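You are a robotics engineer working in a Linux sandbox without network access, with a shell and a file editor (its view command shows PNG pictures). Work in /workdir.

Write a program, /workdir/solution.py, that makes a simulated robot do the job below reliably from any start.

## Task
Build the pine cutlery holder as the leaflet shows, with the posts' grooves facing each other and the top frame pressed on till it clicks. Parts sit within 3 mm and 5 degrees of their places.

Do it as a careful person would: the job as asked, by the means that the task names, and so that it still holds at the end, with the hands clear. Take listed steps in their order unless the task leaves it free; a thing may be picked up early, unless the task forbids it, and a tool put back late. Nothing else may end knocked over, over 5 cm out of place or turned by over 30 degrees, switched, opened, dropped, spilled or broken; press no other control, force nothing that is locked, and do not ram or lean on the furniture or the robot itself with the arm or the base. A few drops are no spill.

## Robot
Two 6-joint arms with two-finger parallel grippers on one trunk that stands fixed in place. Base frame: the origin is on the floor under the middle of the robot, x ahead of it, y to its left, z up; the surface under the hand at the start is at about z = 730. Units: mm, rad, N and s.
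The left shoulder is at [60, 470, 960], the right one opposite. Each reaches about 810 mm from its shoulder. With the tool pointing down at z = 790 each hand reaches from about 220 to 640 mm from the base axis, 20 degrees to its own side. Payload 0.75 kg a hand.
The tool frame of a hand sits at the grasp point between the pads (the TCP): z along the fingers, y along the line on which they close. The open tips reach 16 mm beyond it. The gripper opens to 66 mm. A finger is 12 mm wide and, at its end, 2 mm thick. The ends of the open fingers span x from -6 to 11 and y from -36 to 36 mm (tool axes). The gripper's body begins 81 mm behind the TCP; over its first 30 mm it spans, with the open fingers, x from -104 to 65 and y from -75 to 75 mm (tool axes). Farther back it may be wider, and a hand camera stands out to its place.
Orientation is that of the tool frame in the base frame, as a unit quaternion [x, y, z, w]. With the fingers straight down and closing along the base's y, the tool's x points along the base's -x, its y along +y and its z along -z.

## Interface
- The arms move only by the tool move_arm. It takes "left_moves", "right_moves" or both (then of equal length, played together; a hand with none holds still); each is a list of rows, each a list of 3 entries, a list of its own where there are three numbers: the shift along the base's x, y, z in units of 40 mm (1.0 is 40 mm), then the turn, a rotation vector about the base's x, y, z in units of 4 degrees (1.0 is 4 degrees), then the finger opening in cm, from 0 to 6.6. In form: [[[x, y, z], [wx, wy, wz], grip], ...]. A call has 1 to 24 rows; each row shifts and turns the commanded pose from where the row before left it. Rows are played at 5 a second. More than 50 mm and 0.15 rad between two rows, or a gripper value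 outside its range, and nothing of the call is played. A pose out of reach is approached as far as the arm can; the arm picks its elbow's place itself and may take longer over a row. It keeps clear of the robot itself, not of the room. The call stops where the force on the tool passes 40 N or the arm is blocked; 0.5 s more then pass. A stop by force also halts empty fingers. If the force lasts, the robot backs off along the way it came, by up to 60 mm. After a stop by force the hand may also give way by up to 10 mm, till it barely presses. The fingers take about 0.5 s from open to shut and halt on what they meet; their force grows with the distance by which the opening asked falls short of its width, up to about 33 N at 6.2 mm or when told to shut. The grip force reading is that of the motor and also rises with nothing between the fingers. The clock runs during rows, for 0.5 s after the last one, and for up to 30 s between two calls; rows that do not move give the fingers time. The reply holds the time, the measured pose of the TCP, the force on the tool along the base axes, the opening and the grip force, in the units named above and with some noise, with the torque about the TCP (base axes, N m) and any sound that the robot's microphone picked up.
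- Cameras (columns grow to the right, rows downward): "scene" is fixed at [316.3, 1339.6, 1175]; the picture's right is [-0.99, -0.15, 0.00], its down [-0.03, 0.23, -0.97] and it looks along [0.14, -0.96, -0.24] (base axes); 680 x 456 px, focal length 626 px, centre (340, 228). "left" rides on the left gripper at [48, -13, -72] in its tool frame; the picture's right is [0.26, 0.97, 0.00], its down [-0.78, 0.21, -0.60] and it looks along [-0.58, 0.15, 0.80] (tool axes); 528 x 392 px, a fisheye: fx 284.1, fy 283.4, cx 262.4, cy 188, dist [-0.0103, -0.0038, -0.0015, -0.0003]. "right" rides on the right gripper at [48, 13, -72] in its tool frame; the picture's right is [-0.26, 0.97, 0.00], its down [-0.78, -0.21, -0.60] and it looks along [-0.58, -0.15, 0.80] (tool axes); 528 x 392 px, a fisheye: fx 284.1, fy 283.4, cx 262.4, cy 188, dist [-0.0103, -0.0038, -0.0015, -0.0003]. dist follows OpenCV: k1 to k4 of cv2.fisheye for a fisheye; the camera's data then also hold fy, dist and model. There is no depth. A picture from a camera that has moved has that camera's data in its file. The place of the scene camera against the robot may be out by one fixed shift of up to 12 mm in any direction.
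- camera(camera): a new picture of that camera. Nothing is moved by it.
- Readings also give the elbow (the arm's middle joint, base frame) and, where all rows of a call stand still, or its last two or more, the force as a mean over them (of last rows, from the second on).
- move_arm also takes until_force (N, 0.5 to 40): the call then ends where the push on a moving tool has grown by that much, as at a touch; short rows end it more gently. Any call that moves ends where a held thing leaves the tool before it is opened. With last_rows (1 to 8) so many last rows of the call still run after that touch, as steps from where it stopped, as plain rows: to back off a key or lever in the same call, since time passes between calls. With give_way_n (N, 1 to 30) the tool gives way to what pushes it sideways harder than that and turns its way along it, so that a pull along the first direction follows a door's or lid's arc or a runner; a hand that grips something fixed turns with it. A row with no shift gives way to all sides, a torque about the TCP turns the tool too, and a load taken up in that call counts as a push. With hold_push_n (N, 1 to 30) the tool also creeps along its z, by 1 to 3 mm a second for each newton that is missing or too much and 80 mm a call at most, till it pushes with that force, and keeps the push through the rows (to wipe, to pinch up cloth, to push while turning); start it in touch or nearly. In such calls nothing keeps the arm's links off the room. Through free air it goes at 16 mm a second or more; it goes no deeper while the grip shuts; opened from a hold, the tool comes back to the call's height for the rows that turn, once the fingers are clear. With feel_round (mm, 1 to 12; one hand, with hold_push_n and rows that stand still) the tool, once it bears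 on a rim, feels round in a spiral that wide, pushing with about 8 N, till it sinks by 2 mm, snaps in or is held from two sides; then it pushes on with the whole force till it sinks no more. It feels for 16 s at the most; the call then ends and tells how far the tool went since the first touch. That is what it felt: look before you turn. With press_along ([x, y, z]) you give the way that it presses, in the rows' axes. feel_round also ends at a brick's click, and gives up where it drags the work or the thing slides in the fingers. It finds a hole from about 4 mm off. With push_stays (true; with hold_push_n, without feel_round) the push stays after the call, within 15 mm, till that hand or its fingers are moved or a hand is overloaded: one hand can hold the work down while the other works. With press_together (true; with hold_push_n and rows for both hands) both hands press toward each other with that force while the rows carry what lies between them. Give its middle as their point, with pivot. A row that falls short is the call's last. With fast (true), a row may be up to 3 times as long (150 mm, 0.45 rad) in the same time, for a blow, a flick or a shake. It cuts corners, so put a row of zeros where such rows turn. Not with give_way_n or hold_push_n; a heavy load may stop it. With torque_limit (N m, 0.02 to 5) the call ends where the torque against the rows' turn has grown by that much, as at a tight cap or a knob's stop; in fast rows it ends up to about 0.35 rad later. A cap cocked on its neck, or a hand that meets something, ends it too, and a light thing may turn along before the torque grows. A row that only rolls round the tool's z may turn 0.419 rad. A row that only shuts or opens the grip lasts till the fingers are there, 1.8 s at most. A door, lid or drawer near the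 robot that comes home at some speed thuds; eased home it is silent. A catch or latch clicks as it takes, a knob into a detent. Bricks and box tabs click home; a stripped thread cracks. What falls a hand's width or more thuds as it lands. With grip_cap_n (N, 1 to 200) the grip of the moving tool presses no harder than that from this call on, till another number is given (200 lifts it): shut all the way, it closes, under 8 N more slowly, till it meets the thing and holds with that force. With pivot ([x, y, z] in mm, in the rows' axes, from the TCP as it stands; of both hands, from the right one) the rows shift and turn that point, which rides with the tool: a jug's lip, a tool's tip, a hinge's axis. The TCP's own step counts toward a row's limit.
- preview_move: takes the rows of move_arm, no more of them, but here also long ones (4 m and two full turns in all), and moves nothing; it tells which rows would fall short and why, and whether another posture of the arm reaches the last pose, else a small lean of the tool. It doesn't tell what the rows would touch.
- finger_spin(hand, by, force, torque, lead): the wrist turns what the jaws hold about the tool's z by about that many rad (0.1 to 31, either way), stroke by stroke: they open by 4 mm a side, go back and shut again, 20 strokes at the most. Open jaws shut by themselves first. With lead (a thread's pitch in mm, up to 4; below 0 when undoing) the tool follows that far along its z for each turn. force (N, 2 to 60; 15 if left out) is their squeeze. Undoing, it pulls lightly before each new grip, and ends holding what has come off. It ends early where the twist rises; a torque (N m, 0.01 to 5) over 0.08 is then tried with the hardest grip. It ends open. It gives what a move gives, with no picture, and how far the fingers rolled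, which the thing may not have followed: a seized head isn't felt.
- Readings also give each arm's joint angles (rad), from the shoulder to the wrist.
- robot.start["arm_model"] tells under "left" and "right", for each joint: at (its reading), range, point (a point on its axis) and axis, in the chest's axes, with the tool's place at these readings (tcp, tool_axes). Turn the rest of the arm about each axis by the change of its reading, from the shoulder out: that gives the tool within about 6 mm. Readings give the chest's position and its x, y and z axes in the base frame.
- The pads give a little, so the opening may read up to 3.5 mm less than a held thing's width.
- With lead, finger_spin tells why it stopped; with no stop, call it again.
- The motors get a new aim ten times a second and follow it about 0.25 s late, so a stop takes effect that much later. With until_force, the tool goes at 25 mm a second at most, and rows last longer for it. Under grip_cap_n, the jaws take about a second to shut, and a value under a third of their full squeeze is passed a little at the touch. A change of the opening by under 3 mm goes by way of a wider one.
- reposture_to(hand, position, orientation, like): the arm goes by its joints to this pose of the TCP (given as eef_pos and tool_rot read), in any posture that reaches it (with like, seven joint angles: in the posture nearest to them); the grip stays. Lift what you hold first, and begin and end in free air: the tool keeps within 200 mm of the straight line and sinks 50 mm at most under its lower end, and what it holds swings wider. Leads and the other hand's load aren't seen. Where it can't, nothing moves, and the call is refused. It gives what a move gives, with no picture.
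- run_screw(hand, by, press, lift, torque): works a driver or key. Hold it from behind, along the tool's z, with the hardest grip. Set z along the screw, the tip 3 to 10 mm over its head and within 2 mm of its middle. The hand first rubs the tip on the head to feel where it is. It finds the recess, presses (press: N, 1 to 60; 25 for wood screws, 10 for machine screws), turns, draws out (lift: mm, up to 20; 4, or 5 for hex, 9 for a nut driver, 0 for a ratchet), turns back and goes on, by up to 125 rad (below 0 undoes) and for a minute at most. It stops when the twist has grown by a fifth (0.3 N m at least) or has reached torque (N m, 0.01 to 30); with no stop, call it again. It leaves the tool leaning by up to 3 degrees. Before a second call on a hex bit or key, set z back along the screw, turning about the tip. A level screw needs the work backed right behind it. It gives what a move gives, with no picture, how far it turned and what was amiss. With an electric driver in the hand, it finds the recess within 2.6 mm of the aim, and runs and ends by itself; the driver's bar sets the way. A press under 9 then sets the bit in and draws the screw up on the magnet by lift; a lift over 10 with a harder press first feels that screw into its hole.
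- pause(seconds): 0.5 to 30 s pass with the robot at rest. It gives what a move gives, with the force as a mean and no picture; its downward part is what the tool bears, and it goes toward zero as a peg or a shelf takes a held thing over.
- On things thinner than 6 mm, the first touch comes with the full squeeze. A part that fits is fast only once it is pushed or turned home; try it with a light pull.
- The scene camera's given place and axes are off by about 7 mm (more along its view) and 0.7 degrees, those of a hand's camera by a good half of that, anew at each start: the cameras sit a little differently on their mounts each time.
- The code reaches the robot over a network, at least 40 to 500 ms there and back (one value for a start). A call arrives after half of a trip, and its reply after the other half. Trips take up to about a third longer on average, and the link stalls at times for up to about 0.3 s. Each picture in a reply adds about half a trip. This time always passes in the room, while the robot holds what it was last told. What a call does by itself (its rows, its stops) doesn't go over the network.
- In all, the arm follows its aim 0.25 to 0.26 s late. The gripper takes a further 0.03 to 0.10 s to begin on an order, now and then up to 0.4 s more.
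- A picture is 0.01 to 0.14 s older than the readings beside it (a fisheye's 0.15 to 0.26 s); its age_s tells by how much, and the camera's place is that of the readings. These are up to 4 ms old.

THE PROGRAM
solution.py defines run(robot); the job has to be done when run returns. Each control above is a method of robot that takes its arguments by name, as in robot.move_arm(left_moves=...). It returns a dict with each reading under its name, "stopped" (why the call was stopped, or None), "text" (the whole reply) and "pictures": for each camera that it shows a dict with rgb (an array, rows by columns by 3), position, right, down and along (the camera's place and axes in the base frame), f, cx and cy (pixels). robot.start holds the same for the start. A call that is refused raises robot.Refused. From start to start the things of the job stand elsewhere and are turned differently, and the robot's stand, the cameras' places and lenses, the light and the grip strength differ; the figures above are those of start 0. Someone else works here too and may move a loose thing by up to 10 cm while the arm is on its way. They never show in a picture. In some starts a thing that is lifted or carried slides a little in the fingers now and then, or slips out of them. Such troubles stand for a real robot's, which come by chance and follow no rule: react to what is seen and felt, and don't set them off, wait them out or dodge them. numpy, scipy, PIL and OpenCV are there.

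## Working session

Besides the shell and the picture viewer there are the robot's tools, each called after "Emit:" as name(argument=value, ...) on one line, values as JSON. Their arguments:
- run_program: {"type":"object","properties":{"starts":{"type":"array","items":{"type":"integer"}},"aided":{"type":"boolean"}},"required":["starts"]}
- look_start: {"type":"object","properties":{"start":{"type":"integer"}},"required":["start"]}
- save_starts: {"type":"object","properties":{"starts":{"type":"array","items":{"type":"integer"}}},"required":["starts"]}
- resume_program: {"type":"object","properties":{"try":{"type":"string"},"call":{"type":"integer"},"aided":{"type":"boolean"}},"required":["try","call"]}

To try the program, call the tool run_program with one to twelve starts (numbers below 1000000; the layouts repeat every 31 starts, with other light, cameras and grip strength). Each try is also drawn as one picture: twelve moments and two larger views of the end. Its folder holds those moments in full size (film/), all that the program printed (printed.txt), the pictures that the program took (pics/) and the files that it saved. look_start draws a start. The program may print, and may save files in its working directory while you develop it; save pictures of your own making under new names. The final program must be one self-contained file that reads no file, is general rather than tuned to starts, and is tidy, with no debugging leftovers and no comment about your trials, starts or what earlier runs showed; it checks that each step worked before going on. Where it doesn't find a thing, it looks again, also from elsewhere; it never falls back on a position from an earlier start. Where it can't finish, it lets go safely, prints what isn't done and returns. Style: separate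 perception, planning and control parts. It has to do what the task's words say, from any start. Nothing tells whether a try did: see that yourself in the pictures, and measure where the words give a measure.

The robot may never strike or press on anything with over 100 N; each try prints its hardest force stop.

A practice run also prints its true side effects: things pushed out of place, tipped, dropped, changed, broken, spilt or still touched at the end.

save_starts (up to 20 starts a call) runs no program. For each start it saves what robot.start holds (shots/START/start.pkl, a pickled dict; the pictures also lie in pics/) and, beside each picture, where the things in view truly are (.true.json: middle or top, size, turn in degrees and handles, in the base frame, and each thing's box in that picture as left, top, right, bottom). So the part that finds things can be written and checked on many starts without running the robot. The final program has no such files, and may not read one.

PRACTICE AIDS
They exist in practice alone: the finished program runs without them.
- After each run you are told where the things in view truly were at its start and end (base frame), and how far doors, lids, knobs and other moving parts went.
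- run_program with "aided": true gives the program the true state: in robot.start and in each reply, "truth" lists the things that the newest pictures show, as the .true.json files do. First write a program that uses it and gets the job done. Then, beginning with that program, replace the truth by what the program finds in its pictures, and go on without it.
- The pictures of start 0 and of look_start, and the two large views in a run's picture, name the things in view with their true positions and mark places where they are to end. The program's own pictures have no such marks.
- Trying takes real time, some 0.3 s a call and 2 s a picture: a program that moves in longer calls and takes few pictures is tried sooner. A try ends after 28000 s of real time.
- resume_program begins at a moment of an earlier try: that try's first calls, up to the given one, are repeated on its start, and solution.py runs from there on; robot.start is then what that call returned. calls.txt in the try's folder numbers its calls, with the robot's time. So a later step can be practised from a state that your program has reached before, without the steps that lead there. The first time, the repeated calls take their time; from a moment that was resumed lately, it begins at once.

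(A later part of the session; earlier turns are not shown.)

```bash
cd /workdir; cat dev/src/c_perception.py
```

```text
# ======================================================================================
# Perception
# ======================================================================================


def read_joints(reply, side):
    return joints_for(side, pose(reply[side + '_eef_pos'], Rotation.from_quat(reply[side + '_tool_rot']).as_matrix()))


class Picture:
    """One picture of a hand's camera, with the arms' readings at that moment."""

    def __init__(self, data, reply, side, white=None):
        self.side, self.rgb = side, data['rgb']
        self.focal, self.centre = np.array([data['f'], data['fy']]), np.array([data['cx'], data['cy']])
        self.distortion = data['dist']
        self.joints = {s: read_joints(reply, s) for s in SIDES}
        self.opening = {s: reply[s + '_grip_width'] for s in SIDES}
        self.smooth = cv2.GaussianBlur(self.rgb.astype(np.float32), (0, 0), .6)
        self.white = self.table_colour() if white is None else white
        self.open = self.clear = np.ones(self.rgb.shape[:2], bool)
        self.cues = {}

    def chroma(self):
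        light = np.log(cv2.GaussianBlur(self.smooth, (0, 0), .8) + 4)
        return np.dstack([light[..., 0] - light[..., 1], light[..., 1] - light[..., 2]])

    def table_colour(self):
        """The chroma of the bright yellowish table top, against which the camera's colour cast is taken out."""
        chroma, green = self.chroma(), self.smooth[..., 1]
        yellowish = chroma[..., 1] > .18
        return np.median(chroma[yellowish & (green >= np.percentile(green[yellowish], 50))], axis=0) \
            if yellowish.mean() > .05 else None

    def project(self, points):
        """Pixels of points in the camera's frame."""
        off_axis = np.hypot(points[..., 0], points[..., 1]) + 1e-9
        angle = np.arctan2(off_axis, points[..., 2])
        square, k = np.minimum(angle * angle, 2), self.distortion
        radius = angle * (1 + square * (k[0] + square * (k[1] + square * (k[2] + square * k[3]))))
        return points[..., :2] * (radius / off_axis)[..., None] * self.focal + self.centre

    def cells(self, pixels):
        height, width = self.clear.shape
        return np.clip(pixels[..., 1] + .5, 0, height - 1).astype(int), np.clip(pixels[..., 0] + .5, 0, width - 1).astype(int)

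    def beside(self, pieces):
        """The pixels that are clear of the picture's rim and of these convex pieces (in the camera's frame)."""
        covered = np.zeros(self.clear.shape, np.uint8)
        for piece in pieces:
            points = between_corners(piece, 7)
            points = points[points[:, 2] > .2 * np.linalg.norm(points, axis=1)]
            if len(points) > 2:
                cv2.fillConvexPoly(covered, cv2.convexHull(self.project(points).round().astype(np.int32)), 1)
        covered[[0, -1]] = covered[:, [0, -1]] = 1
        rows, columns = np.indices(covered.shape)
        covered[np.hypot(columns - self.centre[0], rows - self.centre[1]) > 290] = 1
        return cv2.dilate(covered, np.ones((7, 7))) == 0

    def cue_maps(self, blur):
        """Per pixel: how strongly and which way an edge runs (2 maps), and how like each material it is (-1 to 1)."""
        if 0 not in self.cues:
            light = np.log(self.smooth + 12)
            gx, gy = cv2.Sobel(light, -1, 1, 0) / 8, cv2.Sobel(light, -1, 0, 1) / 8
            energy = (gx * gx + gy * gy).sum(2) + .035 ** 2
            chroma = self.chroma() - (self.white if self.white is not None else (.07, .32))
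            yellow = chroma[..., 1]
            red = chroma[..., 0] - .24 * yellow
            ramp = lambda value, width: np.clip(value / width, -1, 1)
            pine = np.minimum.reduce([ramp(red - .018, .015), ramp(.1 - red, .03), ramp(yellow + .08, .05)])
            grey = np.minimum(ramp(-.05 - red, .025), ramp(-.18 - yellow, .06))
            maps = [(gy * gy - gx * gx).sum(2) / energy, -2 * (gx * gy).sum(2) / energy,
                    pine, ramp(red - .1, .03), grey]
            self.cues[0] = np.dstack(maps).astype(np.float32)
        if blur not in self.cues:
            self.cues[blur] = cv2.GaussianBlur(self.cues[0] * self.clear[..., None], (0, 0), blur, borderType=cv2.BORDER_CONSTANT)
            self.cues[blur][..., :2] *= np.sqrt(blur)
        return self.cues[blur]

    def likeness(self, marks, frames, blur):
        """How well the picture bears out the marks, for each of the frames that carry them into the camera's."""
        points, directions, spots, materials = marks
        maps, frames = self.cue_maps(blur), frames.astype(np.float32)
        pixels = self.project(carry(frames, points))
        run = self.project(carry(frames, points + directions)) - pixels
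        u, v, edge = run[..., 0], run[..., 1], maps[self.cells(pixels)]
        along = (edge[..., 0] * (u * u - v * v) + edge[..., 1] * 2 * u * v) / (u * u + v * v + .05)
        return along.mean(1) + .5 * maps[self.cells(self.project(carry(frames, spots))) + (1 + materials,)].mean(1)

    def find_edges(self, points, directions, runs, reach, strong=12):
        """For each run of points (in the camera's frame), how far across it the picture's edge lies.

        Returns each run's first index, its middle, the pixels that it moves across itself for each mm
        along the camera's axes, the edge's offset in pixels, and how plain that edge is (0 to 1).
        """
        pixels = self.project(points)
        along = self.project(points + .1 * directions) - pixels
        length = np.linalg.norm(along, axis=1)
        along /= length[:, None] + 1e-9
        across = along[:, ::-1] * (-1, 1)
        gains = np.stack([((self.project(points + .05 * axis) - pixels) * across).sum(1) / .05 for axis in np.eye(3)], 1)
        stations = np.arange(-reach - 1.5, reach + 1.6, .5)
        profile = 0
        for shift in (-.7, .7):
            grid = (pixels + shift * along)[:, None] + stations[:, None] * across[:, None]
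            profile += cv2.remap(self.smooth, grid.astype(np.float32), None, cv2.INTER_CUBIC, borderMode=cv2.BORDER_REPLICATE) / 2
        first = np.flatnonzero(np.r_[True, np.diff(runs) != 0])
        count = np.diff(np.r_[first, len(runs)])
        mean = lambda values: (np.add.reduceat(values, first).T / count).T
        profile = np.maximum(mean(profile), 1)
        slope = np.linalg.norm(profile[:, 2:] - profile[:, :-2], axis=2)
        stations = stations[2:-2]
        peaks = (slope[:, 1:-1] >= slope[:, 2:]) & (slope[:, 1:-1] > slope[:, :-2])
        merit = peaks * np.minimum(slope[:, 1:-1], strong) * np.exp(-.5 * (stations / (.6 * reach)) ** 2)
        best, rows = merit.argmax(1), np.arange(len(first))
        before, top, after = (slope[rows, best + k] for k in range(3))
        shifts = stations[best] + .25 * (before - after) / np.minimum(before - 2 * top + after, -1e-6)
        plain = (merit.max(1) > 0) * np.clip((top - 2) / 6, 0, 1) * np.minimum(mean(length) * count * 4, 1)
        return first, mean(points), mean(gains), shifts, plain


class Body:
    """Something with a pose: in the room (no parent), on another body, or on a hand (parent 'left' or 'right').

    A body that is held by its parent stays near a home pose; its play is the covariance about that.
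    """

    def __init__(self, name, shape, slot):
        self.name, self.shape, self.slot = name, shape, slice(slot, slot + 6)
        self.parent, self.local, self.known = None, np.eye(4), False
        self.home = self.play = None

    def root(self):
        return self.parent.root() if isinstance(self.parent, Body) else self


def spread(shift, height, tilt, yaw):
    """Standard deviations of a pose in its own frame, from mm and degrees."""
    return np.array([shift, shift, height, tilt * DEG, tilt * DEG, yaw * DEG])


class Scene:
    """Where everything is, kept by a Kalman filter that is fed with the edges in the hands' pictures.

    Besides the bodies' poses it keeps what the arms' readings miss: an offset for each joint, which
    drifts as the arm moves, and the way each camera sits on its hand.
    """

    def __init__(self, joints):
        self.joints, self.joints_seen = dict(joints), dict(joints)
        self.offsets = {side: np.zeros(6) for side in SIDES}
        self.offset_slot = {side: slice(6 * k, 6 * k + 6) for k, side in enumerate(SIDES)}
        self.covariance = np.diag(np.tile([.01, .012, .015, .04, .04, .05], 2) ** 2)
        self.nodes, self.random = [], np.random.default_rng(0)
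        self.cameras = {side: self.add(side + ' camera', None) for side in SIDES}
        for side, camera in self.cameras.items():
            self.put(camera, side, camera_mount(side), spread(3, 4.5, .35, .45))

    # ---- bookkeeping

    def add(self, name, shape):
        self.nodes.append(Body(name, shape, len(self.covariance)))
        self.covariance = np.pad(self.covariance, (0, 6))
        self.loosen(self.nodes[-1], np.ones(6))
        return self.nodes[-1]

    def put(self, body, parent, local, deviations, tied=False):
        body.parent, body.local, body.known = parent, local, True
        body.home, body.play = (local, np.diag(np.square(deviations))) if tied else (None, None)
        self.covariance[body.slot] = self.covariance[:, body.slot] = 0
        self.loosen(body, deviations)

    def loosen(self, body, deviations):
        self.covariance[body.slot, body.slot] += np.diag(np.square(deviations) + 1e-10)

    def grip(self, body, side, grasp):
        """Takes a body to be in a hand by about this grasp, centred and squared by the pads."""
        error = offset(PADS, invert(self.pose(side)) @ self.pose(body) @ grasp @ PADS)
        self.put(body, side, PADS @ nudge(error * (1, 0, 1, 0, 1, 0)) @ invert(grasp @ PADS), np.zeros(6), tied=True)
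        body.play = self.slip(body, (.5, .3, .5, .3 * DEG, .8 * DEG, .3 * DEG))
        self.covariance[body.slot, body.slot] += body.play

    @staticmethod
    def slip(body, deviations):
        """The covariance of a held body's pose for deviations in the pads' frame."""
        motion = twists_of(invert(body.local) @ PADS) * deviations
        return motion @ motion.T

    def let_move(self, body, amount):
        """Allows for a body having slid between the pads; or on the table, with the readings being farther off too."""
        if body.parent in SIDES:
            self.covariance[body.slot, body.slot] += self.slip(body, amount * np.array([.1, 0, .14, 0, .2 * DEG, 0]))
        else:
            self.loosen(body, amount * spread(.3, 0, 0, .22))

    def let_swing(self, body, pivot, angle):
        """Allows for a body having turned on the table about a point of its own."""
        motion = twists_of(pose(pivot))[:, 5] * angle
        self.covariance[body.slot, body.slot] += np.outer(motion, motion)

    def rattle(self, share=.25):
        """Forgets a share of what is known of held bodies' poses beyond that they are near their homes."""
        kept = np.sqrt(1 - share)
        for body in [body for body in self.nodes if body.home is not None]:
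            body.local = blend(body.home, body.local, kept)
            self.covariance[body.slot] *= kept
            self.covariance[:, body.slot] *= kept
            self.covariance[body.slot, body.slot] += share * body.play

    def let_drift(self, side, amount):
        """Allows for an arm's offsets having changed as on a way of so many rad."""
        slot = self.offset_slot[side]
        self.covariance[slot, slot] += np.diag(np.square([.001, .002, .002, .003, .003, .003]) * amount)

    def forget(self, body):
        body.known = False

    def bodies(self):
        return [body for body in self.nodes if body.shape and body.known and body.root().known]

    def family(self, head):
        return [body for body in self.bodies() if body is head or body.parent is head]

    def save(self):
        return dict(self.offsets), [(node.parent, node.local, node.known) for node in self.nodes], self.covariance.copy()

    def restore(self, saved, step=None):
        """Goes back to saved poses, or to those moved by a step of the filter's state."""
        step = np.zeros(len(self.covariance)) if step is None else step
        self.offsets = {side: saved[0][side] + step[self.offset_slot[side]] for side in SIDES}
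        for node, (parent, local, known) in zip(self.nodes, saved[1]):
            node.parent, node.local, node.known = parent, local @ nudge(step[node.slot]), known
        self.covariance = saved[2].copy()

    def pose(self, node, joints=None):
        """The true pose of a body or of a hand's tool."""
        if node is None:
            return np.eye(4)
        if node in SIDES:
            return tool_at(node, (joints or self.joints)[node] + self.offsets[node])
        return self.pose(node.parent, joints) @ node.local

    def twists(self, node, joints):
        """How each entry of the filter's state moves a body or a tool."""
        if isinstance(node, Body):
            result = self.twists(node.parent, joints)
            result[:, node.slot] = twists_of(self.pose(node, joints))
            return result
        result = np.zeros((6, len(self.covariance)))
        if node:
            _, axes, points = arm_chain(node, joints[node] + self.offsets[node])
            result[:, self.offset_slot[node]] = np.c_[np.cross(points, axes), axes].T
        return result

    def sighting(self, picture, body):
        """A body's pose in a picture's camera frame, and how the filter's state moves it there."""
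        camera = self.cameras[picture.side]
        to_camera = invert(self.pose(camera, picture.joints))
        motion = twists_of(to_camera) @ (self.twists(body, picture.joints) - self.twists(camera, picture.joints))
        return to_camera @ self.pose(body, picture.joints), motion

    # ---- what a picture should show

    def take_in(self, picture):
        """Allows for what may have changed since the last picture, and masks the grippers."""
        self.rattle()
        for side in SIDES:
            self.let_drift(side, np.linalg.norm(picture.joints[side] - self.joints_seen[side]) + .02)
        self.joints_seen = dict(picture.joints)
        self.mask(picture)

    def mask(self, picture):
        """Marks which pixels are clear of the other hand (open), and of the camera's own fingers too (clear)."""
        side, other = picture.side, OTHER[picture.side]
        to_camera = invert(self.pose(self.cameras[side], picture.joints))
        own, others = ([carry(to_camera @ self.pose(hand, picture.joints), piece) for piece in pieces] for hand, pieces in (
            (side, gripper_pieces(picture.opening[side])[0]), (other, sum(gripper_pieces(picture.opening[other]), []))))
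        picture.open = picture.beside(others)
        picture.clear, picture.cues = picture.open & picture.beside(own), {}

    def in_sight(self, picture, body, points):
        """The indices of those points on a body that the picture should show."""
        camera = self.cameras[picture.side]
        eye = self.pose(camera, picture.joints)
< truncated lines 285-290 >
... for other in self.bodies():
            if len(index):
                to_other = invert(self.pose(other, picture.joints))
                index = index[~other.shape.hides(carry(to_other, eye[:3, 3]), carry(to_other, points[index]))]
        return index

    def runs_in_sight(self, picture, bodies):
        return sum(len(set(body.shape.run[self.in_sight(picture, body, body.shape.points)])) for body in bodies)

    def marks(self, picture, bodies, frame, count=250, only_in_sight=True):
        """A sample of the bodies' edges and spots in the given frame, for Picture.likeness."""
        columns = [], [], [], []
        for body in bodies:
            shape, place = body.shape, invert(frame) @ self.pose(body, picture.joints)
            edges, spots = ((self.in_sight(picture, body, points) if only_in_sight else np.flatnonzero(points[:, 2] > 6.5))
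                            for points in (shape.points, shape.spots))
            values = (carry(place, shape.points[edges]), shape.directions[edges] @ place[:3, :3].T,
                      carry(place, shape.spots[spots]), shape.spot_materials[spots])
            for column, value in zip(columns, values):
                column.append(value)
        points, directions, spots, materials = (np.concatenate(column) for column in columns)
        if min(len(points), len(spots)) < 8:
            return None
        some, few = self.random.permutation(len(points))[:count], self.random.permutation(len(spots))[:count]
        return points[some].astype(np.float32), directions[some].astype(np.float32), spots[few].astype(np.float32), materials[few]

    # ---- fitting

    def rough_step(self, picture, bodies, step, covariance):
        """Where bodies that move as one may be too far off for the edge fit, searches the picture for them.

        The search keeps to what the covariance allows. Returns the step and covariance that result.
        """
        eye = self.pose(self.cameras[picture.side], picture.joints)
        marks = self.marks(picture, bodies, eye)
        if marks is None:
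            return step, covariance
        middle = pose(marks[0].mean(0))
        motion = twists_of(invert(middle)) @ self.sighting(picture, bodies[0])[1]
        doubt = motion @ covariance @ motion.T + 1e-10 * np.eye(6)
        mean, scatter = np.zeros(6), 2 * doubt
        for attempt in range(14):
            trials = self.random.multivariate_normal(mean, scatter, 500 if attempt < 3 else 200, method='cholesky')
            frames = middle @ nudge(trials) @ invert(middle)
            wander = np.linalg.norm(picture.project(carry(frames[:40], marks[0][:40])).std(0), axis=1).mean()
            if wander < (2.0 if attempt == 0 else .8):
                break
            merit = picture.likeness(marks, frames, 6 if wander > 12 else 3 if wander > 4 else 1.5)
            merit -= .004 * (trials @ np.linalg.inv(doubt) * trials).sum(1)
            best = trials[np.argsort(-merit)[:25]]
            mean, scatter = best.mean(0), .8 * np.cov(best.T) + .2 * scatter
        if attempt == 0:
            return step, covariance
        gain = covariance @ motion.T @ np.linalg.inv(doubt)
        return step + gain @ mean, covariance - .98 * gain @ doubt @ gain.T

    def edge_rows(self, picture, body, index, reach):
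        """The filter's measurements for some of a body's edge points: Jacobian, offsets, plainness, precision."""
        shape = body.shape
        frame, motion = self.sighting(picture, body)
        first, middles, gains, offsets, plain = picture.find_edges(
            carry(frame, shape.points[index]), shape.directions[index] @ frame[:3, :3].T, shape.run[index], reach)
        lines = shape.line[index][first]
        variance = (.2 ** 2 + .1 ** 2 * (gains ** 2).sum(1)) * (1 + .4 * np.bincount(lines)[lines])
        return np.c_[gains, np.cross(middles, gains)] @ motion, offsets, plain, 1 / variance

    def finger_rows(self, picture, reach):
        """The same for the edges of the camera's own open fingers, which tell how it sits on the hand."""
        points, directions, _ = finger_outline(picture.opening[picture.side])
        camera = self.cameras[picture.side]
        frame = invert(camera.local)
        _, middles, gains, offsets, plain = picture.find_edges(
            carry(frame, points), directions @ frame[:3, :3].T, np.arange(len(points)) // 2, reach, strong=60)
        jacobian = np.zeros((len(offsets), len(self.covariance)))
        jacobian[:, camera.slot] = -np.c_[gains, np.cross(middles, gains)]
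        return jacobian, offsets, plain, np.full(len(offsets), 1 / .7 ** 2)

    def settle(self, measure, reaches, step=None):
        """The filter's update, repeated with a shrinking reach while the model closes in on the edges."""
        saved, prior = self.save(), np.linalg.inv(self.covariance)
        step = np.zeros(len(prior)) if step is None else step
        for reach in reaches:
            self.restore(saved, step)
            rows = measure(reach)
            if not rows:
                return
            jacobian, offsets, plain, precision = (np.concatenate(column) for column in zip(*rows))
            wanted = offsets + jacobian @ step
            for width in (.6, .35, .25, .25):
                weights = plain * precision / (1 + ((wanted - jacobian @ step) / (width * reach + .2)) ** 2) ** 2
                information = prior + jacobian.T @ (jacobian * weights[:, None])
                step = np.linalg.solve(information, jacobian.T @ (weights * wanted))
        self.restore(saved, step)
        covariance = np.linalg.inv(information)
        self.covariance = (covariance + covariance.T) / 2

    def fit(self, pictures, bodies):
        """Brings the estimate in line with what the pictures show of these bodies."""
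        saved, step, covariance = self.save(), np.zeros(len(self.covariance)), self.covariance
        roots = sorted({body.root() for body in bodies}, key=lambda root: (np.trace(covariance[root.slot, root.slot]), root.name))
        for root, picture in itertools.product(roots, pictures):
            step, covariance = self.rough_step(picture, [body for body in bodies if body.root() is root], step, covariance)
            self.restore(saved, step)
        shown = [(picture, body, self.in_sight(picture, body, body.shape.points)) for picture in pictures for body in bodies]
        self.restore(saved)
        self.settle(lambda reach: [self.edge_rows(*entry, reach) for entry in shown if len(entry[2]) > 3], (5, 3, 2, 2), step)

    def fit_mount(self, picture):
        """Finds how the camera sits on its hand from the dark fingers' outline. Tells whether that was plain to see."""
        saved, camera = self.save(), self.cameras[picture.side]
        points, directions, inside = finger_outline(picture.opening[picture.side])
        outward = np.cross(directions, points - camera.local[:3, 3])
        outward *= (np.sign((outward * (points - inside)).sum(1)) / np.linalg.norm(outward, axis=1))[:, None]
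        shifts = np.array(list(itertools.product(np.arange(-18, 18.1, 1.5), repeat=3)))
        light = cv2.GaussianBlur(np.log(picture.smooth.mean(2) + 12), (0, 0), 1.5)
        beyond, within = (light[picture.cells(picture.project(carry(invert(camera.local), points + s * outward) - shifts[:, None]))]
                          for s in (1.2, -1.2))
        step = np.zeros(len(self.covariance))
        step[camera.slot][:3] = shifts[np.clip(beyond - within, -.3, .3).mean(1).argmax()]
        self.settle(lambda reach: [self.finger_rows(picture, reach)], (7, 5, 3, 2), step)
        _, offsets, plain, _ = self.finger_rows(picture, 3)
        found = ((np.abs(offsets) < 1.5) & (plain > .1)).mean() > .7
        if not found:
            self.restore(saved)
        self.mask(picture)
        return found

    def support(self, pictures, body):
        """How many runs of the body's edges are in sight, the share that is found, and how well its colour agrees."""
        found, tints = [np.zeros(0)], [np.zeros(0)]
        for picture in pictures:
            shape, frame = body.shape, self.sighting(picture, body)[0]
            edges, spots = self.in_sight(picture, body, shape.points), self.in_sight(picture, body, shape.spots)
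            if len(edges) > 3:
                _, offsets, plain, _ = self.edge_rows(picture, body, edges, 2)
                found.append(np.clip((1.3 - np.abs(offsets)) / .8, 0, 1) * (plain > .1))
            cells = picture.cells(picture.project(carry(frame, shape.spots[spots])))
            tints.append(picture.cue_maps(0)[cells + (1 + shape.spot_materials[spots],)] > 0)
        found, tints = np.concatenate(found), np.concatenate(tints)
        return len(found), found.sum() / max(len(found), 1), tints.sum() / max(len(tints), 1)

    def merit(self, pictures, bodies):
        """The share of the bodies' edges in sight that the pictures show, less if the colours disagree."""
        runs, edges, tint = np.array([self.support(pictures, body) for body in bodies]).T
        return (runs @ edges - np.maximum(0, .5 * runs.sum() - runs @ tint)) / max(runs.sum(), 16)

    def track(self, picture, head, amounts, focus=None):
        """Fits a thing and what stands on it, allowing it to have moved by ever greater amounts till it fits well.

        Returns the merit of the best fit, in which the focus counts as much as all else; None if little is in sight.
        """
        before, family, outcomes = self.save(), self.family(head), []
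        runs = self.runs_in_sight(picture, family)
        judged = [family] + ([[focus]] if focus and self.runs_in_sight(picture, [focus]) >= 16 else [])
        for amount in amounts if runs >= 16 else amounts[:1]:
            self.restore(before)
            self.let_move(head, amount)
            if head.parent is None and outcomes:
                self.let_drift(picture.side, (amount / 4) ** 2)
            self.fit([picture], family)
            merit = np.mean([self.merit([picture], bodies) for bodies in judged])
            outcomes.append((merit - (.03 + 1 / max(runs, 1)) * len(outcomes), merit, amount, self.save()))
            if merit > (.7 if head.parent is None or len(outcomes) > 1 else .92):
                break
        _, merit, amount, outcome = max(outcomes, key=lambda outcome: outcome[0])
        self.restore(outcome)
        self.last = amount
        if head.parent in SIDES and amount >= 4:
            head.home = head.local
        return merit if runs >= 16 else None

    def candidates(self, picture, body, centre, radius, yaws, count=4):
        """The likeliest upright poses of a body, with what stands on it, within a square about a centre."""
        self.put(body, None, pose(), np.ones(6))
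        marks = self.marks(picture, self.family(body), pose(), 120, only_in_sight=False)
        grid, to_camera = body.shape.size / 11, invert(self.pose(self.cameras[picture.side], picture.joints))
        steps = np.arange(-radius, radius + 1, grid)
        frames = np.array([[upright(0, 0, centre[2], yaw)] for yaw in yaws]).repeat(len(steps) ** 2, axis=1)
        frames[..., :2, 3] = np.array(list(itertools.product(steps, steps))) + centre[:2]
        merits = np.concatenate([picture.likeness(marks, to_camera @ batch, round(grid / 3)) for batch in frames])
        frames, best = np.concatenate(frames), []
        for _ in range(count):
            best.append(frames[merits.argmax()])
            alike = np.abs(frames[:, :2, 0] @ best[-1][:2, 0]) > np.cos(25 * DEG)
            merits[alike & (np.linalg.norm(frames[:, :2, 3] - best[-1][:2, 3], axis=1) < 3 * grid)] = -np.inf
        return best

    def locate(self, picture, body, centre, radius, yaws):
        """Searches for a body that stands about level near the centre. Tells whether the picture bears it out."""
        saved, outcomes = self.save(), []
        tilt = 2.5 if body.shape is FRAME else .1
        for candidate in self.candidates(picture, body, centre, radius, yaws):
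            self.restore(saved)
            self.put(body, None, candidate, spread(body.shape.size / 18, .2 + tilt, tilt, 5))
            self.fit([picture], self.family(body))
            runs, edges, tint = np.array([self.support([picture], member) for member in self.family(body)]).T
            merit = runs @ (edges + tint) / max(runs.sum(), 70)
            if merit > 1.3:
                outcomes.append((merit + self.support([picture], body)[1], self.save()))
        self.restore(max(outcomes, key=lambda outcome: outcome[0], default=(0, saved))[1])
        return bool(outcomes)


PLAY = {POST: spread(.5, .3, .3, 1.5), WIDE_PANEL: spread(.6, .3, .3, .4), NARROW_PANEL: spread(.6, .3, .3, .6), FRAME: spread(1, 2, 1, .6)}


class Kit:
    """The kit's things in a scene, and which places are filled so far."""

    def __init__(self, scene):
        self.scene, self.filled, self.slots = scene, {}, {}
        self.base, self.frame = scene.add('base', BASE), scene.add('top frame', FRAME)
        self.boards = [scene.add('post board', POST_BOARD), scene.add('panel board', PANEL_BOARD)]
        self.parts = [self.frame]
        for board, rack in zip(self.boards, (POST_RACK, PANEL_RACK)):
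            for shape, x, y, yaw in rack:
                self.parts.append(scene.add(f'part {len(self.parts)}', shape))
                scene.put(self.parts[-1], board, upright(x, y, BOARD_THICKNESS, yaw), spread(.7, .2, .4, .7), tied=True)

    def spare(self, shape):
        return [part for part in self.parts if part.shape is shape and part.known and part not in self.filled.values()]

    def steps_left(self):
        steps = [[place for place in step if place not in self.filled] for step in LEAFLET]
        return [step for step in steps if step]

    def settle(self, place, slot, part):
        """Takes a part to be in its slot, anywhere within the play of its fit."""
        self.filled[place], self.slots[part] = part, slot
        self.scene.put(part, self.base, slot, PLAY[part.shape], tied=True)

    def unsettle(self, part):
        self.filled = {place: other for place, other in self.filled.items() if other is not part}

    def seat(self, place, slot):
        """The slot in the room, shifted and turned to suit the parts that hold it as they really stand."""
        holders = [(self.scene.pose(part), self.slots[part], part.shape) for part in self.filled.values()]
        base = self.scene.pose(self.base)
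        if place.shape is POST:
            return base @ slot
        mouths, moved = carry(raised(slot, place.mouth - 1), place.mates), []
        for mouth in mouths:
            real, ideal, _ = min(holders, key=lambda holder: holder[2].distance(carry(invert(holder[1]), mouth[None]))[0])
            moved.append(carry(invert(base @ slot) @ real @ invert(ideal), mouth)[:2] @ (1, 1j))
        moved = np.array(moved)
        yaw = np.angle(moved @ (place.mates[:, :2] @ (1, -1j)))
        return base @ slot @ upright(moved.mean().real, moved.mean().imag, 0, yaw)
```

```bash
cd /workdir; cat dev/src/d_planning.py
```

```text
# ======================================================================================
# Planning
# ======================================================================================

JOINT_LOW, JOINT_HIGH = np.array([-2.9, -1.7, .57, -2.9, .45, -2.9]), np.array([2.9, 1.19, 2.9, 2.9, 2.1, 2.9])
EASY_REACH, HOPELESS = 585.0, 12.0
DAB_LIFT = 26.0                                     # how far the command goes up between two tries at a fit
TRAVEL_Z = TABLE_Z + POST_FOOT + DOWEL_TOP + 25     # whatever travels stays above this height
FINGER_ROOM = 11.0                                  # between an open finger and the part that it takes


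def reaches(side, tools):
    joints = joints_for(side, tools)
    return ((joints > JOINT_LOW) & (joints < JOINT_HIGH)).all(-1)


def strain(wrist):
    """The cost of having the wrist that far from the shoulder."""
    distance = np.linalg.norm(wrist, axis=-1)
    return (np.maximum(0, distance - 560) / 40) ** 2 + np.maximum(0, distance - 586) / 3


def capped(cost):
    """A cost that grows ever more slowly, up to that of what cannot be done."""
    return HOPELESS - HOPELESS / (1 + cost / HOPELESS)


def lifted(side, tool, height):
    """The tool raised, and drawn in towards the shoulder where the arm would not reach otherwise."""
    wrist = wrist_of(side, raised(tool, height))
    limit, out = max(EASY_REACH, np.linalg.norm(wrist_of(side, tool))), np.linalg.norm(wrist[:2])
    excess = max(0, out - np.sqrt(limit ** 2 - wrist[2] ** 2))
    return pose((*(-wrist[:2] * excess / out), height)) @ tool


def view_of(side, target, swing, distance, hang):
    """A pose from which the hand's camera sees a point in the part of its picture that the fingers leave free."""
    ahead = carry(camera_mount(side), distance * np.array([0, -.24, .97]))
    heading = bearing(side, target) + swing - SIGN[side] * 15 * DEG
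    tools = [hand_pose(target, heading, lean * DEG) @ pose(-ahead) for lean in range(0, 36, 5)]
    tools = [lifted(side, tool, max(0, TRAVEL_Z + hang - tool[2, 3])) for tool in tools]
    return min(tools, key=lambda tool: strain(wrist_of(side, tool)))


class Grasps:
    """The ways to hold a shape: the tool's poses in its frame, the widths between the pads, and costs.

    Each is given by the point at which the tool's axis meets the shape's top, the headings, how deep
    the fingertips go, and the width. All come with every lean that the part allows. A grasp costs
    more if the hand's camera has neither of the part's lower corners in view.
    """

    def __init__(self, ways, most_lean, lift_out, corner=0.0):
        options = [(hand_pose(point, heading * DEG, lean * DEG) @ pose((-2, 0, depth - 16)), width,
                    (lean / 25) ** 2 * (1 if lean > 0 else 1.5) + extra)
                   for point, headings, depth, width, extra in ways for heading in headings
                   for lean in range(-30, most_lean + 1, 5)]
        self.tools, self.widths, self.costs = (np.array(column) for column in zip(*options))
        self.lift_out = lift_out
        if corner:
            rays = np.array([carry(invert(tool), np.outer((-1, 1), corner * X)) for tool in self.tools]) - camera_mount('left')[:3, 3]
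            angles = np.sort(np.arctan2(-rays[..., 0], rays[..., 2]), axis=1) / DEG
            self.costs += np.minimum(np.maximum(0, np.abs(angles - 12) - 6) / 6 + (0, .4), 1).min(1)


GRASPS = {POST: Grasps([((0, 0, 86), (0, 90, 180, 270), 16, 18, 0)], 45, 20, 3),
          WIDE_PANEL: Grasps([((x, 0, PANEL_HEIGHT), (0, 180), 26, 6, abs(x) / 200) for x in (-37, -27, 27, 37)], 30, 25, 57.5),
          NARROW_PANEL: Grasps([((x, 0, PANEL_HEIGHT), (0, 180), 26, 6, abs(x) / 200) for x in (-11, 0, 11)], 30, 25, 32.5),
          FRAME: Grasps([((0, 0, 28), (90, 270), 21, 12, 0), ((0, 0, 28), (0, 180), 13, 54, .5)], 30, 12)}


def opening_for(width):
    return min(66.0, width + 2 * FINGER_ROOM)


def gaps_to(tools, opening, cloud):
    """How near the gripper comes to each point of a cloud in any of the poses."""
    local = (cloud - tools[:, None, :3, 3]) @ tools[:, :3, :3]
    near = (np.abs(local - (-25, 0, -105)) < (115, 90, 135)).all(2)
    gaps = np.full(near.shape, np.inf)
    gaps[near] = np.min([(local[near] @ faces[:, :3].T + faces[:, 3]).max(1) for faces in gripper_faces(opening)[0]], axis=0)
    return gaps.min(0)


class Transfer:
    """One way to take a part to a place: by which arm, with which grasp, into which slot."""

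    def __init__(self, side, part, place, slot, index, cost):
        self.side, self.part, self.place, self.slot, self.cost = side, part, place, slot, cost
        self.grasp, self.width = GRASPS[part.shape].tools[index], GRASPS[part.shape].widths[index]
        self.blockers = None


class Push:
    """A push with the shut fingertips against a side of the base, and how the base should go under it."""

    GYRATION, TIP_RADIUS, TIP_HEIGHT, RUN_UP = 70.0, 8.0, 11.0, 12.0

    def __init__(self, normal, depth, offset, length):
        self.normal = normal
        self.point = -depth * normal + offset * np.cross(Z, normal)
        lever = np.cross(self.point, normal)[2] / self.GYRATION
        travel = length / (1 + lever ** 2) / 4
        half = upright(0, 0, 0, travel * lever / self.GYRATION / 2)
        self.motion = np.array([np.linalg.matrix_power(half @ pose(travel * normal) @ half, k) for k in range(5)])

    def track(self, base):
        """Where the fingers' axis passes the height of the base's top, from the run-up to the end."""
        centre = self.point - self.TIP_RADIUS * self.normal + BASE_THICKNESS * Z
        return np.r_[[carry(base, centre - self.RUN_UP * self.normal)], carry(base @ self.motion, centre[None])[:, 0]]

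    def tools(self, base, heading, lean):
        tips = 16 - (BASE_THICKNESS - self.TIP_HEIGHT - 5 * np.sin(abs(lean))) / np.cos(lean)
        return np.array([hand_pose(point, heading, lean) @ pose((-3, 0, -tips)) for point in self.track(base)])


PUSHES = [Push(sign * normal, depth, offset, length)
          for normal, depth, offsets in ((X, 80, (-42, -20, 0, 20, 42)), (Y, 55, (-66, -42, -20, 0, 20, 42, 66)))
          for sign in (-1, 1) for offset in offsets for length in (15, 30, 55, 90)]
BASE_RIM = np.array([(x, y, 0) for x in np.linspace(-80, 80, 9) for y in np.linspace(-55, 55, 7) if abs(x) == 80 or abs(y) == 55])
BOARD_CORNERS = np.array([(145 * i, 135 * j, 0) for i, j in CORNERS])


class Planner:
    """Chooses transfers and pushes for the kit as it stands.

    The strip of table that the boards and the base cover at first is the room to work in: in front of
    it the table may end, and behind it other things stand.
    """

    def __init__(self, kit):
        self.kit, self.scene = kit, kit.scene
        covered = np.concatenate([carry(self.scene.pose(board), BOARD_CORNERS) for board in kit.boards]
                                 + [carry(self.scene.pose(kit.base), BASE_RIM)])
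        self.front, self.back = covered[:, 0].min(), covered[:, 0].max()
        self.dead_ends = []

    # ---- keeping clear

    def obstacles(self, places=()):
        """A cloud of points on all that stands on the table or is to fill the places, and each point's owner."""
        things = [(body, carry(self.scene.pose(body), body.shape.skin)) for body in self.scene.bodies() if body.parent not in SIDES]
        things += [(place, carry(self.scene.pose(self.kit.base) @ place.slots[0], place.shape.skin)) for place in places]
        return np.concatenate([cloud for _, cloud in things]), np.repeat([owner for owner, _ in things], [len(cloud) for _, cloud in things])

    def in_room(self, tools, opening):
        x, _, z = carry(tools, gripper_faces(opening)[1]).reshape(-1, 3).T
        height = z - TABLE_Z
        return height.min() > 2 and (x - self.back < np.where(height < 90, 45, 75 + .5 * height)).all()

    def blockers(self, side, tools, opening, obstacles, margin=5.0):
        """What is in the gripper's way in these poses and as it rises from the first and the last; None is the room."""
        tools = np.array(list(tools) + [lifted(side, tools[end], height) for end in {0, len(tools) - 1} for height in (20, 45, 75)])
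        cloud, owners = obstacles
        return set(owners[gaps_to(tools, opening, cloud) < margin]) | (set() if self.in_room(tools, opening) else {None})

    # ---- transfers

    def pick_costs(self, side, part):
        grasps = GRASPS[part.shape]
        tools = self.scene.pose(part) @ grasps.tools
        clear = raised(tools, grasps.lift_out)
        return np.where(reaches(side, tools) & reaches(side, clear), grasps.costs + strain(wrist_of(side, clear)), np.inf)

    def transfers(self, part, place):
        """All that the arms can reach, cheapest first."""
        options = []
        for side, slot in itertools.product(SIDES, place.slots):
            tools = self.scene.pose(self.kit.base) @ slot @ GRASPS[part.shape].tools
            high = raised(tools, place.hover)
            twist = np.abs(joints_for(side, high)[:, 5]) + np.abs(joints_for(side, self.scene.pose(part) @ GRASPS[part.shape].tools)[:, 5])
            costs = self.pick_costs(side, part) + strain(wrist_of(side, high)) + .02 * twist ** 2
            options += [Transfer(side, part, place, slot, index, costs[index])
                        for index in np.flatnonzero(reaches(side, tools) & reaches(side, raised(high, DAB_LIFT - 10)) & np.isfinite(costs))]
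        return sorted(options, key=lambda transfer: transfer.cost)

    def is_free(self, transfer, obstacles, absent):
        if transfer.blockers is None:
            side, opening = transfer.side, opening_for(transfer.width)
            ends = self.scene.pose(transfer.part), self.scene.pose(self.kit.base) @ transfer.slot
            transfer.blockers = set().union(*(self.blockers(side, [end @ transfer.grasp], opening, obstacles) for end in ends))
        return transfer.blockers <= absent

    def plan_transfer(self):
        """The first of the cheapest sequence of transfers for the leaflet's present step, or None."""
        places = self.kit.steps_left()[0]
        parts, obstacles = self.kit.spare(places[0].shape), self.obstacles(places)
        options = {pair: self.transfers(*pair) for pair in itertools.product(parts, places)}

        @functools.cache
        def finish(taken, empty):
            outcomes = [(HOPELESS * len(empty) * (1 + .1 * len(empty)), None)]
            for part, place in [(part, place) for part, place in options if part not in taken and place in empty]:
                absent = taken | empty | {part}
                transfer = next((option for option in options[part, place] if self.is_free(option, obstacles, absent)), None)
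                if transfer:
                    far = np.linalg.norm(carry(self.scene.pose(self.kit.base), transfer.slot[:3, 3]) - SHOULDER[transfer.side])
                    cost = capped(transfer.cost) * (1 + .1 * len(empty)) - 3e-4 * far * len(empty)
                    outcomes.append((cost + finish(taken | {part}, empty - {place})[0], transfer))
            return min(outcomes, key=lambda outcome: outcome[0])

        return finish(frozenset(), frozenset(places))[1]

    # ---- bringing the base within reach

    def awkwardness(self, bases, rest):
        """For each pose of the base, about what the next transfer would cost, and a share of those after it."""
        total = np.zeros(len(bases))
        for number, places in enumerate(self.kit.steps_left()):
            parts = self.kit.spare(places[0].shape)
            costs = np.full((len(parts), len(places), len(bases)), np.inf)
            for side in SIDES if parts else ():
                picks = np.array([self.pick_costs(side, part) for part in parts])
                useful = picks.min(0) < min(picks.min(1).max() + 3, HOPELESS)
                for k, slot in [(k, slot) for k, place in enumerate(places) for slot in place.slots if useful.any()]:
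                    tools = raised(slot, places[k].hover) @ GRASPS[places[k].shape].tools[useful]
                    wrists = carry(bases, tools[:, :3, 3] - HAND * tools[:, :3, 2]) - SHOULDER[side]
                    backward = ((tools[:, :3, 0] @ bases[:, :2, :3].transpose(0, 2, 1)) * wrists[..., :2]).sum(2) > 350
                    costs[:, k] = np.minimum(costs[:, k], (picks[:, None, useful] + strain(wrists) + 9 * backward).min(2))
            orders = np.array(list(itertools.permutations(range(len(parts)), len(places))))
            if len(orders):
                chosen = capped(costs)[orders, np.arange(len(places))]
                total += (.12 * chosen.sum(1) if number else rest * chosen.sum(1) + (1 - rest) * chosen.min(1)).min(0)
        for count, dead_end in self.dead_ends:
            if count == len(self.kit.filled):
                total += HOPELESS * (np.linalg.norm(carry(bases, BASE_RIM) - carry(dead_end, BASE_RIM), axis=2).max(1) < 25)
        return total

    def shun(self):
        """Notes that the next part cannot be fitted with the base where it is."""
        self.dead_ends.append((len(self.kit.filled), self.scene.pose(self.kit.base)))

    def crowding(self, bases):
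        """The cost of the base coming near a board or the ends of the room."""
        rims = carry(bases, BASE_RIM)
        gaps = [(np.abs(carry(invert(self.scene.pose(board)), rims)[..., :2]) - BOARD_CORNERS[2, :2]).max(2).min(1) - 7
                for board in self.kit.boards] + [rims[..., 0].min(1) - self.front, self.back - rims[..., 0].max(1)]
        return .01 * (np.minimum(gaps, 0) ** 2).sum(0)

    def slides(self, count=200, effort=1.0):
        """The ways along which the base could slide to better poses, and what each would gain."""
        base = self.scene.pose(self.kit.base)
        steps = np.array(list(itertools.product(range(-180, 181, 12), range(-96, 97, 8), range(-168, 169, 12))), float)

        def moved(steps):
            bases = np.tile(base, steps.shape[:-1] + (1, 1))
            bases[..., :3, :3] = about_z(steps[..., 2] * DEG) @ base[:3, :3]
            bases[..., :2, 3] += steps[..., :2]
            return bases

        steps = steps[self.crowding(moved(steps)) < 1]
        gains = (self.awkwardness(base[None], .5) - self.awkwardness(moved(steps), .5) - self.crowding(moved(steps))
                 - effort - np.abs(steps) @ (.001, .001, .004))
        best = np.argsort(-gains)[:(gains > 0).sum()]
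        best = best[np.unique((len(best) * np.linspace(0, 1, count, endpoint=False) ** 3).astype(int))] if len(best) else best
        shares = np.linspace(0, 1, 9)[:, None]
        bulges = np.array(list(itertools.product((0, 18, 36), (0, -18, 18, -36, 36), [0])))[:, None] * np.sin(np.pi * shares) ** .5
        ways = moved(steps[best, None, None] * shares + bulges)
        squeezes = self.crowding(ways.reshape(-1, 4, 4)).reshape(ways.shape[:3]).max(2) - self.crowding(base[None])
        squeezes = 2 * np.maximum(squeezes, 0) + .003 * np.abs(bulges).sum(2).max(1)
        return ways[np.arange(len(best)), squeezes.argmin(1)], gains[best] - squeezes.min(1)

    def plan_slide(self):
        """A fitted part to slide the base by, as a transfer to its own place, and the base's way; or None."""
        ways, gains = self.slides()
        ways, gains, options = ways[gains > 0], gains[gains > 0], []
        cloud, owners = obstacles = self.obstacles()
        aside = np.isin(owners, self.scene.family(self.kit.base), invert=True)
        for side, (place, part) in itertools.product(SIDES, self.kit.filled.items() if len(ways) else ()):
            picks = self.pick_costs(side, part) + .5 * (part.shape is POST)
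            for index in np.flatnonzero(picks < 6):
                handle = Transfer(side, part, place, self.kit.slots[part], index, picks[index])
                tools = ways @ handle.slot @ handle.grasp
                steady = np.abs(np.diff(joints_for(side, tools), axis=1)).max((1, 2)) < 1
                merits = (gains - .15 * (handle.cost + strain(wrist_of(side, tools)).max(1))) * steady * reaches(side, raised(tools, 20)).all(1)
                options += [(merits[k], handle, ways[k]) for k in np.argsort(-merits)[:3] if merits[k] > 0]
        for _, handle, way in sorted(options, key=lambda option: -option[0]):
            if self.is_free(handle, obstacles, {handle.part}) and not self.blockers(
                    handle.side, way @ handle.slot @ handle.grasp, opening_for(handle.width), (cloud[aside], owners[aside]), 10):
                return handle, way
        return None

    def push_by(self, push, obstacles):
        """The arm and the tool's poses for a push, or None if no arm can make it."""
        base, options = self.scene.pose(self.kit.base), []
        for side, swing, lean in itertools.product(SIDES, range(-150, 151, 30), range(-30, 41, 10)):
            tools = push.tools(base, bearing(side, base[:3, 3]) + swing * DEG, lean * DEG)
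            if reaches(side, tools).all():
                options.append(((lean / 25) ** 2 + (swing / 120) ** 2 + strain(wrist_of(side, tools)).max(), side, tools))
        others = tuple(column[obstacles[1] != self.kit.base] for column in obstacles)
        return next(((side, tools) for _, side, tools in sorted(options, key=lambda option: option[0])
                     if not self.blockers(side, tools, 0.0, others, margin=10)), None)

    def plan_push(self, depth=4, beam=50, effort=.4):
        """The first push of the best short series, with its arm and poses; None if the base is best left alone."""
        motions = np.array([push.motion[1:] for push in PUSHES])
        points = np.array([push.point for push in PUSHES])
        bases, spent, firsts = self.scene.pose(self.kit.base)[None], np.zeros(1), None
        stay, merits = (self.awkwardness(bases, .1) + self.crowding(bases))[0], np.full(len(PUSHES), np.inf)
        for _ in range(depth):
            paths = (bases[:, None, None] @ motions).reshape(-1, 4, 4, 4)
            far = np.min([np.linalg.norm((carry(bases, points) - SHOULDER[side])[..., :2], axis=2) for side in SIDES], axis=0)
            spent = (spent[:, None] + effort + (np.maximum(0, far - 640) / 30) ** 2).ravel() \
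                + self.crowding(paths.reshape(-1, 4, 4)).reshape(-1, 4).max(1)
            bases, firsts = paths[:, -1], np.arange(len(PUSHES)) if firsts is None else np.repeat(firsts, len(PUSHES))
            order = np.argsort(spent)
            cells = np.round(np.c_[bases[:, :2, 3] / 8, bases[:, :2, 0] * 10][order])
            keep = order[np.unique(cells, axis=0, return_index=True)[1]]
            keep = keep[spent[keep] < stay]
            if not len(keep):
                break
            totals = spent[keep] + self.awkwardness(bases[keep], .1)
            np.minimum.at(merits, firsts[keep], totals)
            keep = keep[np.argsort(totals)[:beam]]
            bases, spent, firsts = bases[keep], spent[keep], firsts[keep]
        obstacles = self.obstacles()
        for index in np.argsort(merits)[:(merits < stay - effort).sum()]:
            way = self.push_by(PUSHES[index], obstacles)
            if way:
                return PUSHES[index], *way
        return None


class Aim:
    """Where to try a fit next, given that the pictures may be a little off and which tries were blocked."""

    def __init__(self, place):
        self.place, random = place, np.random.default_rng(1)
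        scale = np.where(np.arange(600) < 450, 1, 2.6)[:, None]
        self.guesses = random.normal(size=(600, 3)) * (*(.5 * place.play), .25 / max(np.abs(place.mates).max(), 30)) * scale
        self.weights, self.blocked, self.point = np.ones(len(self.guesses)), 0, np.zeros(3)

    def worst(self, misses):
        """How far the worst mate is off as a share of its play, for misses in x, y and yaw."""
        mates = self.place.mates[:, 1::-1] * (-1, 1)
        return np.abs((misses[..., None, :2] + misses[..., None, 2:] * mates) / self.place.play).max((-1, -2))

    def chance(self, misses, blur):
        return 1 / (1 + np.exp(np.clip((self.worst(misses) - 1) / blur, -30, 30)))

    def blocked_at(self, miss):
        self.blocked += 1
        self.weights *= 1 - .7 * self.chance(miss - self.guesses, .2)
        tries = np.r_[np.zeros((1, 3)), self.guesses[::3]]
        self.point = tries[(self.chance(tries[:, None] - self.guesses, .4) @ self.weights).argmax()]
```

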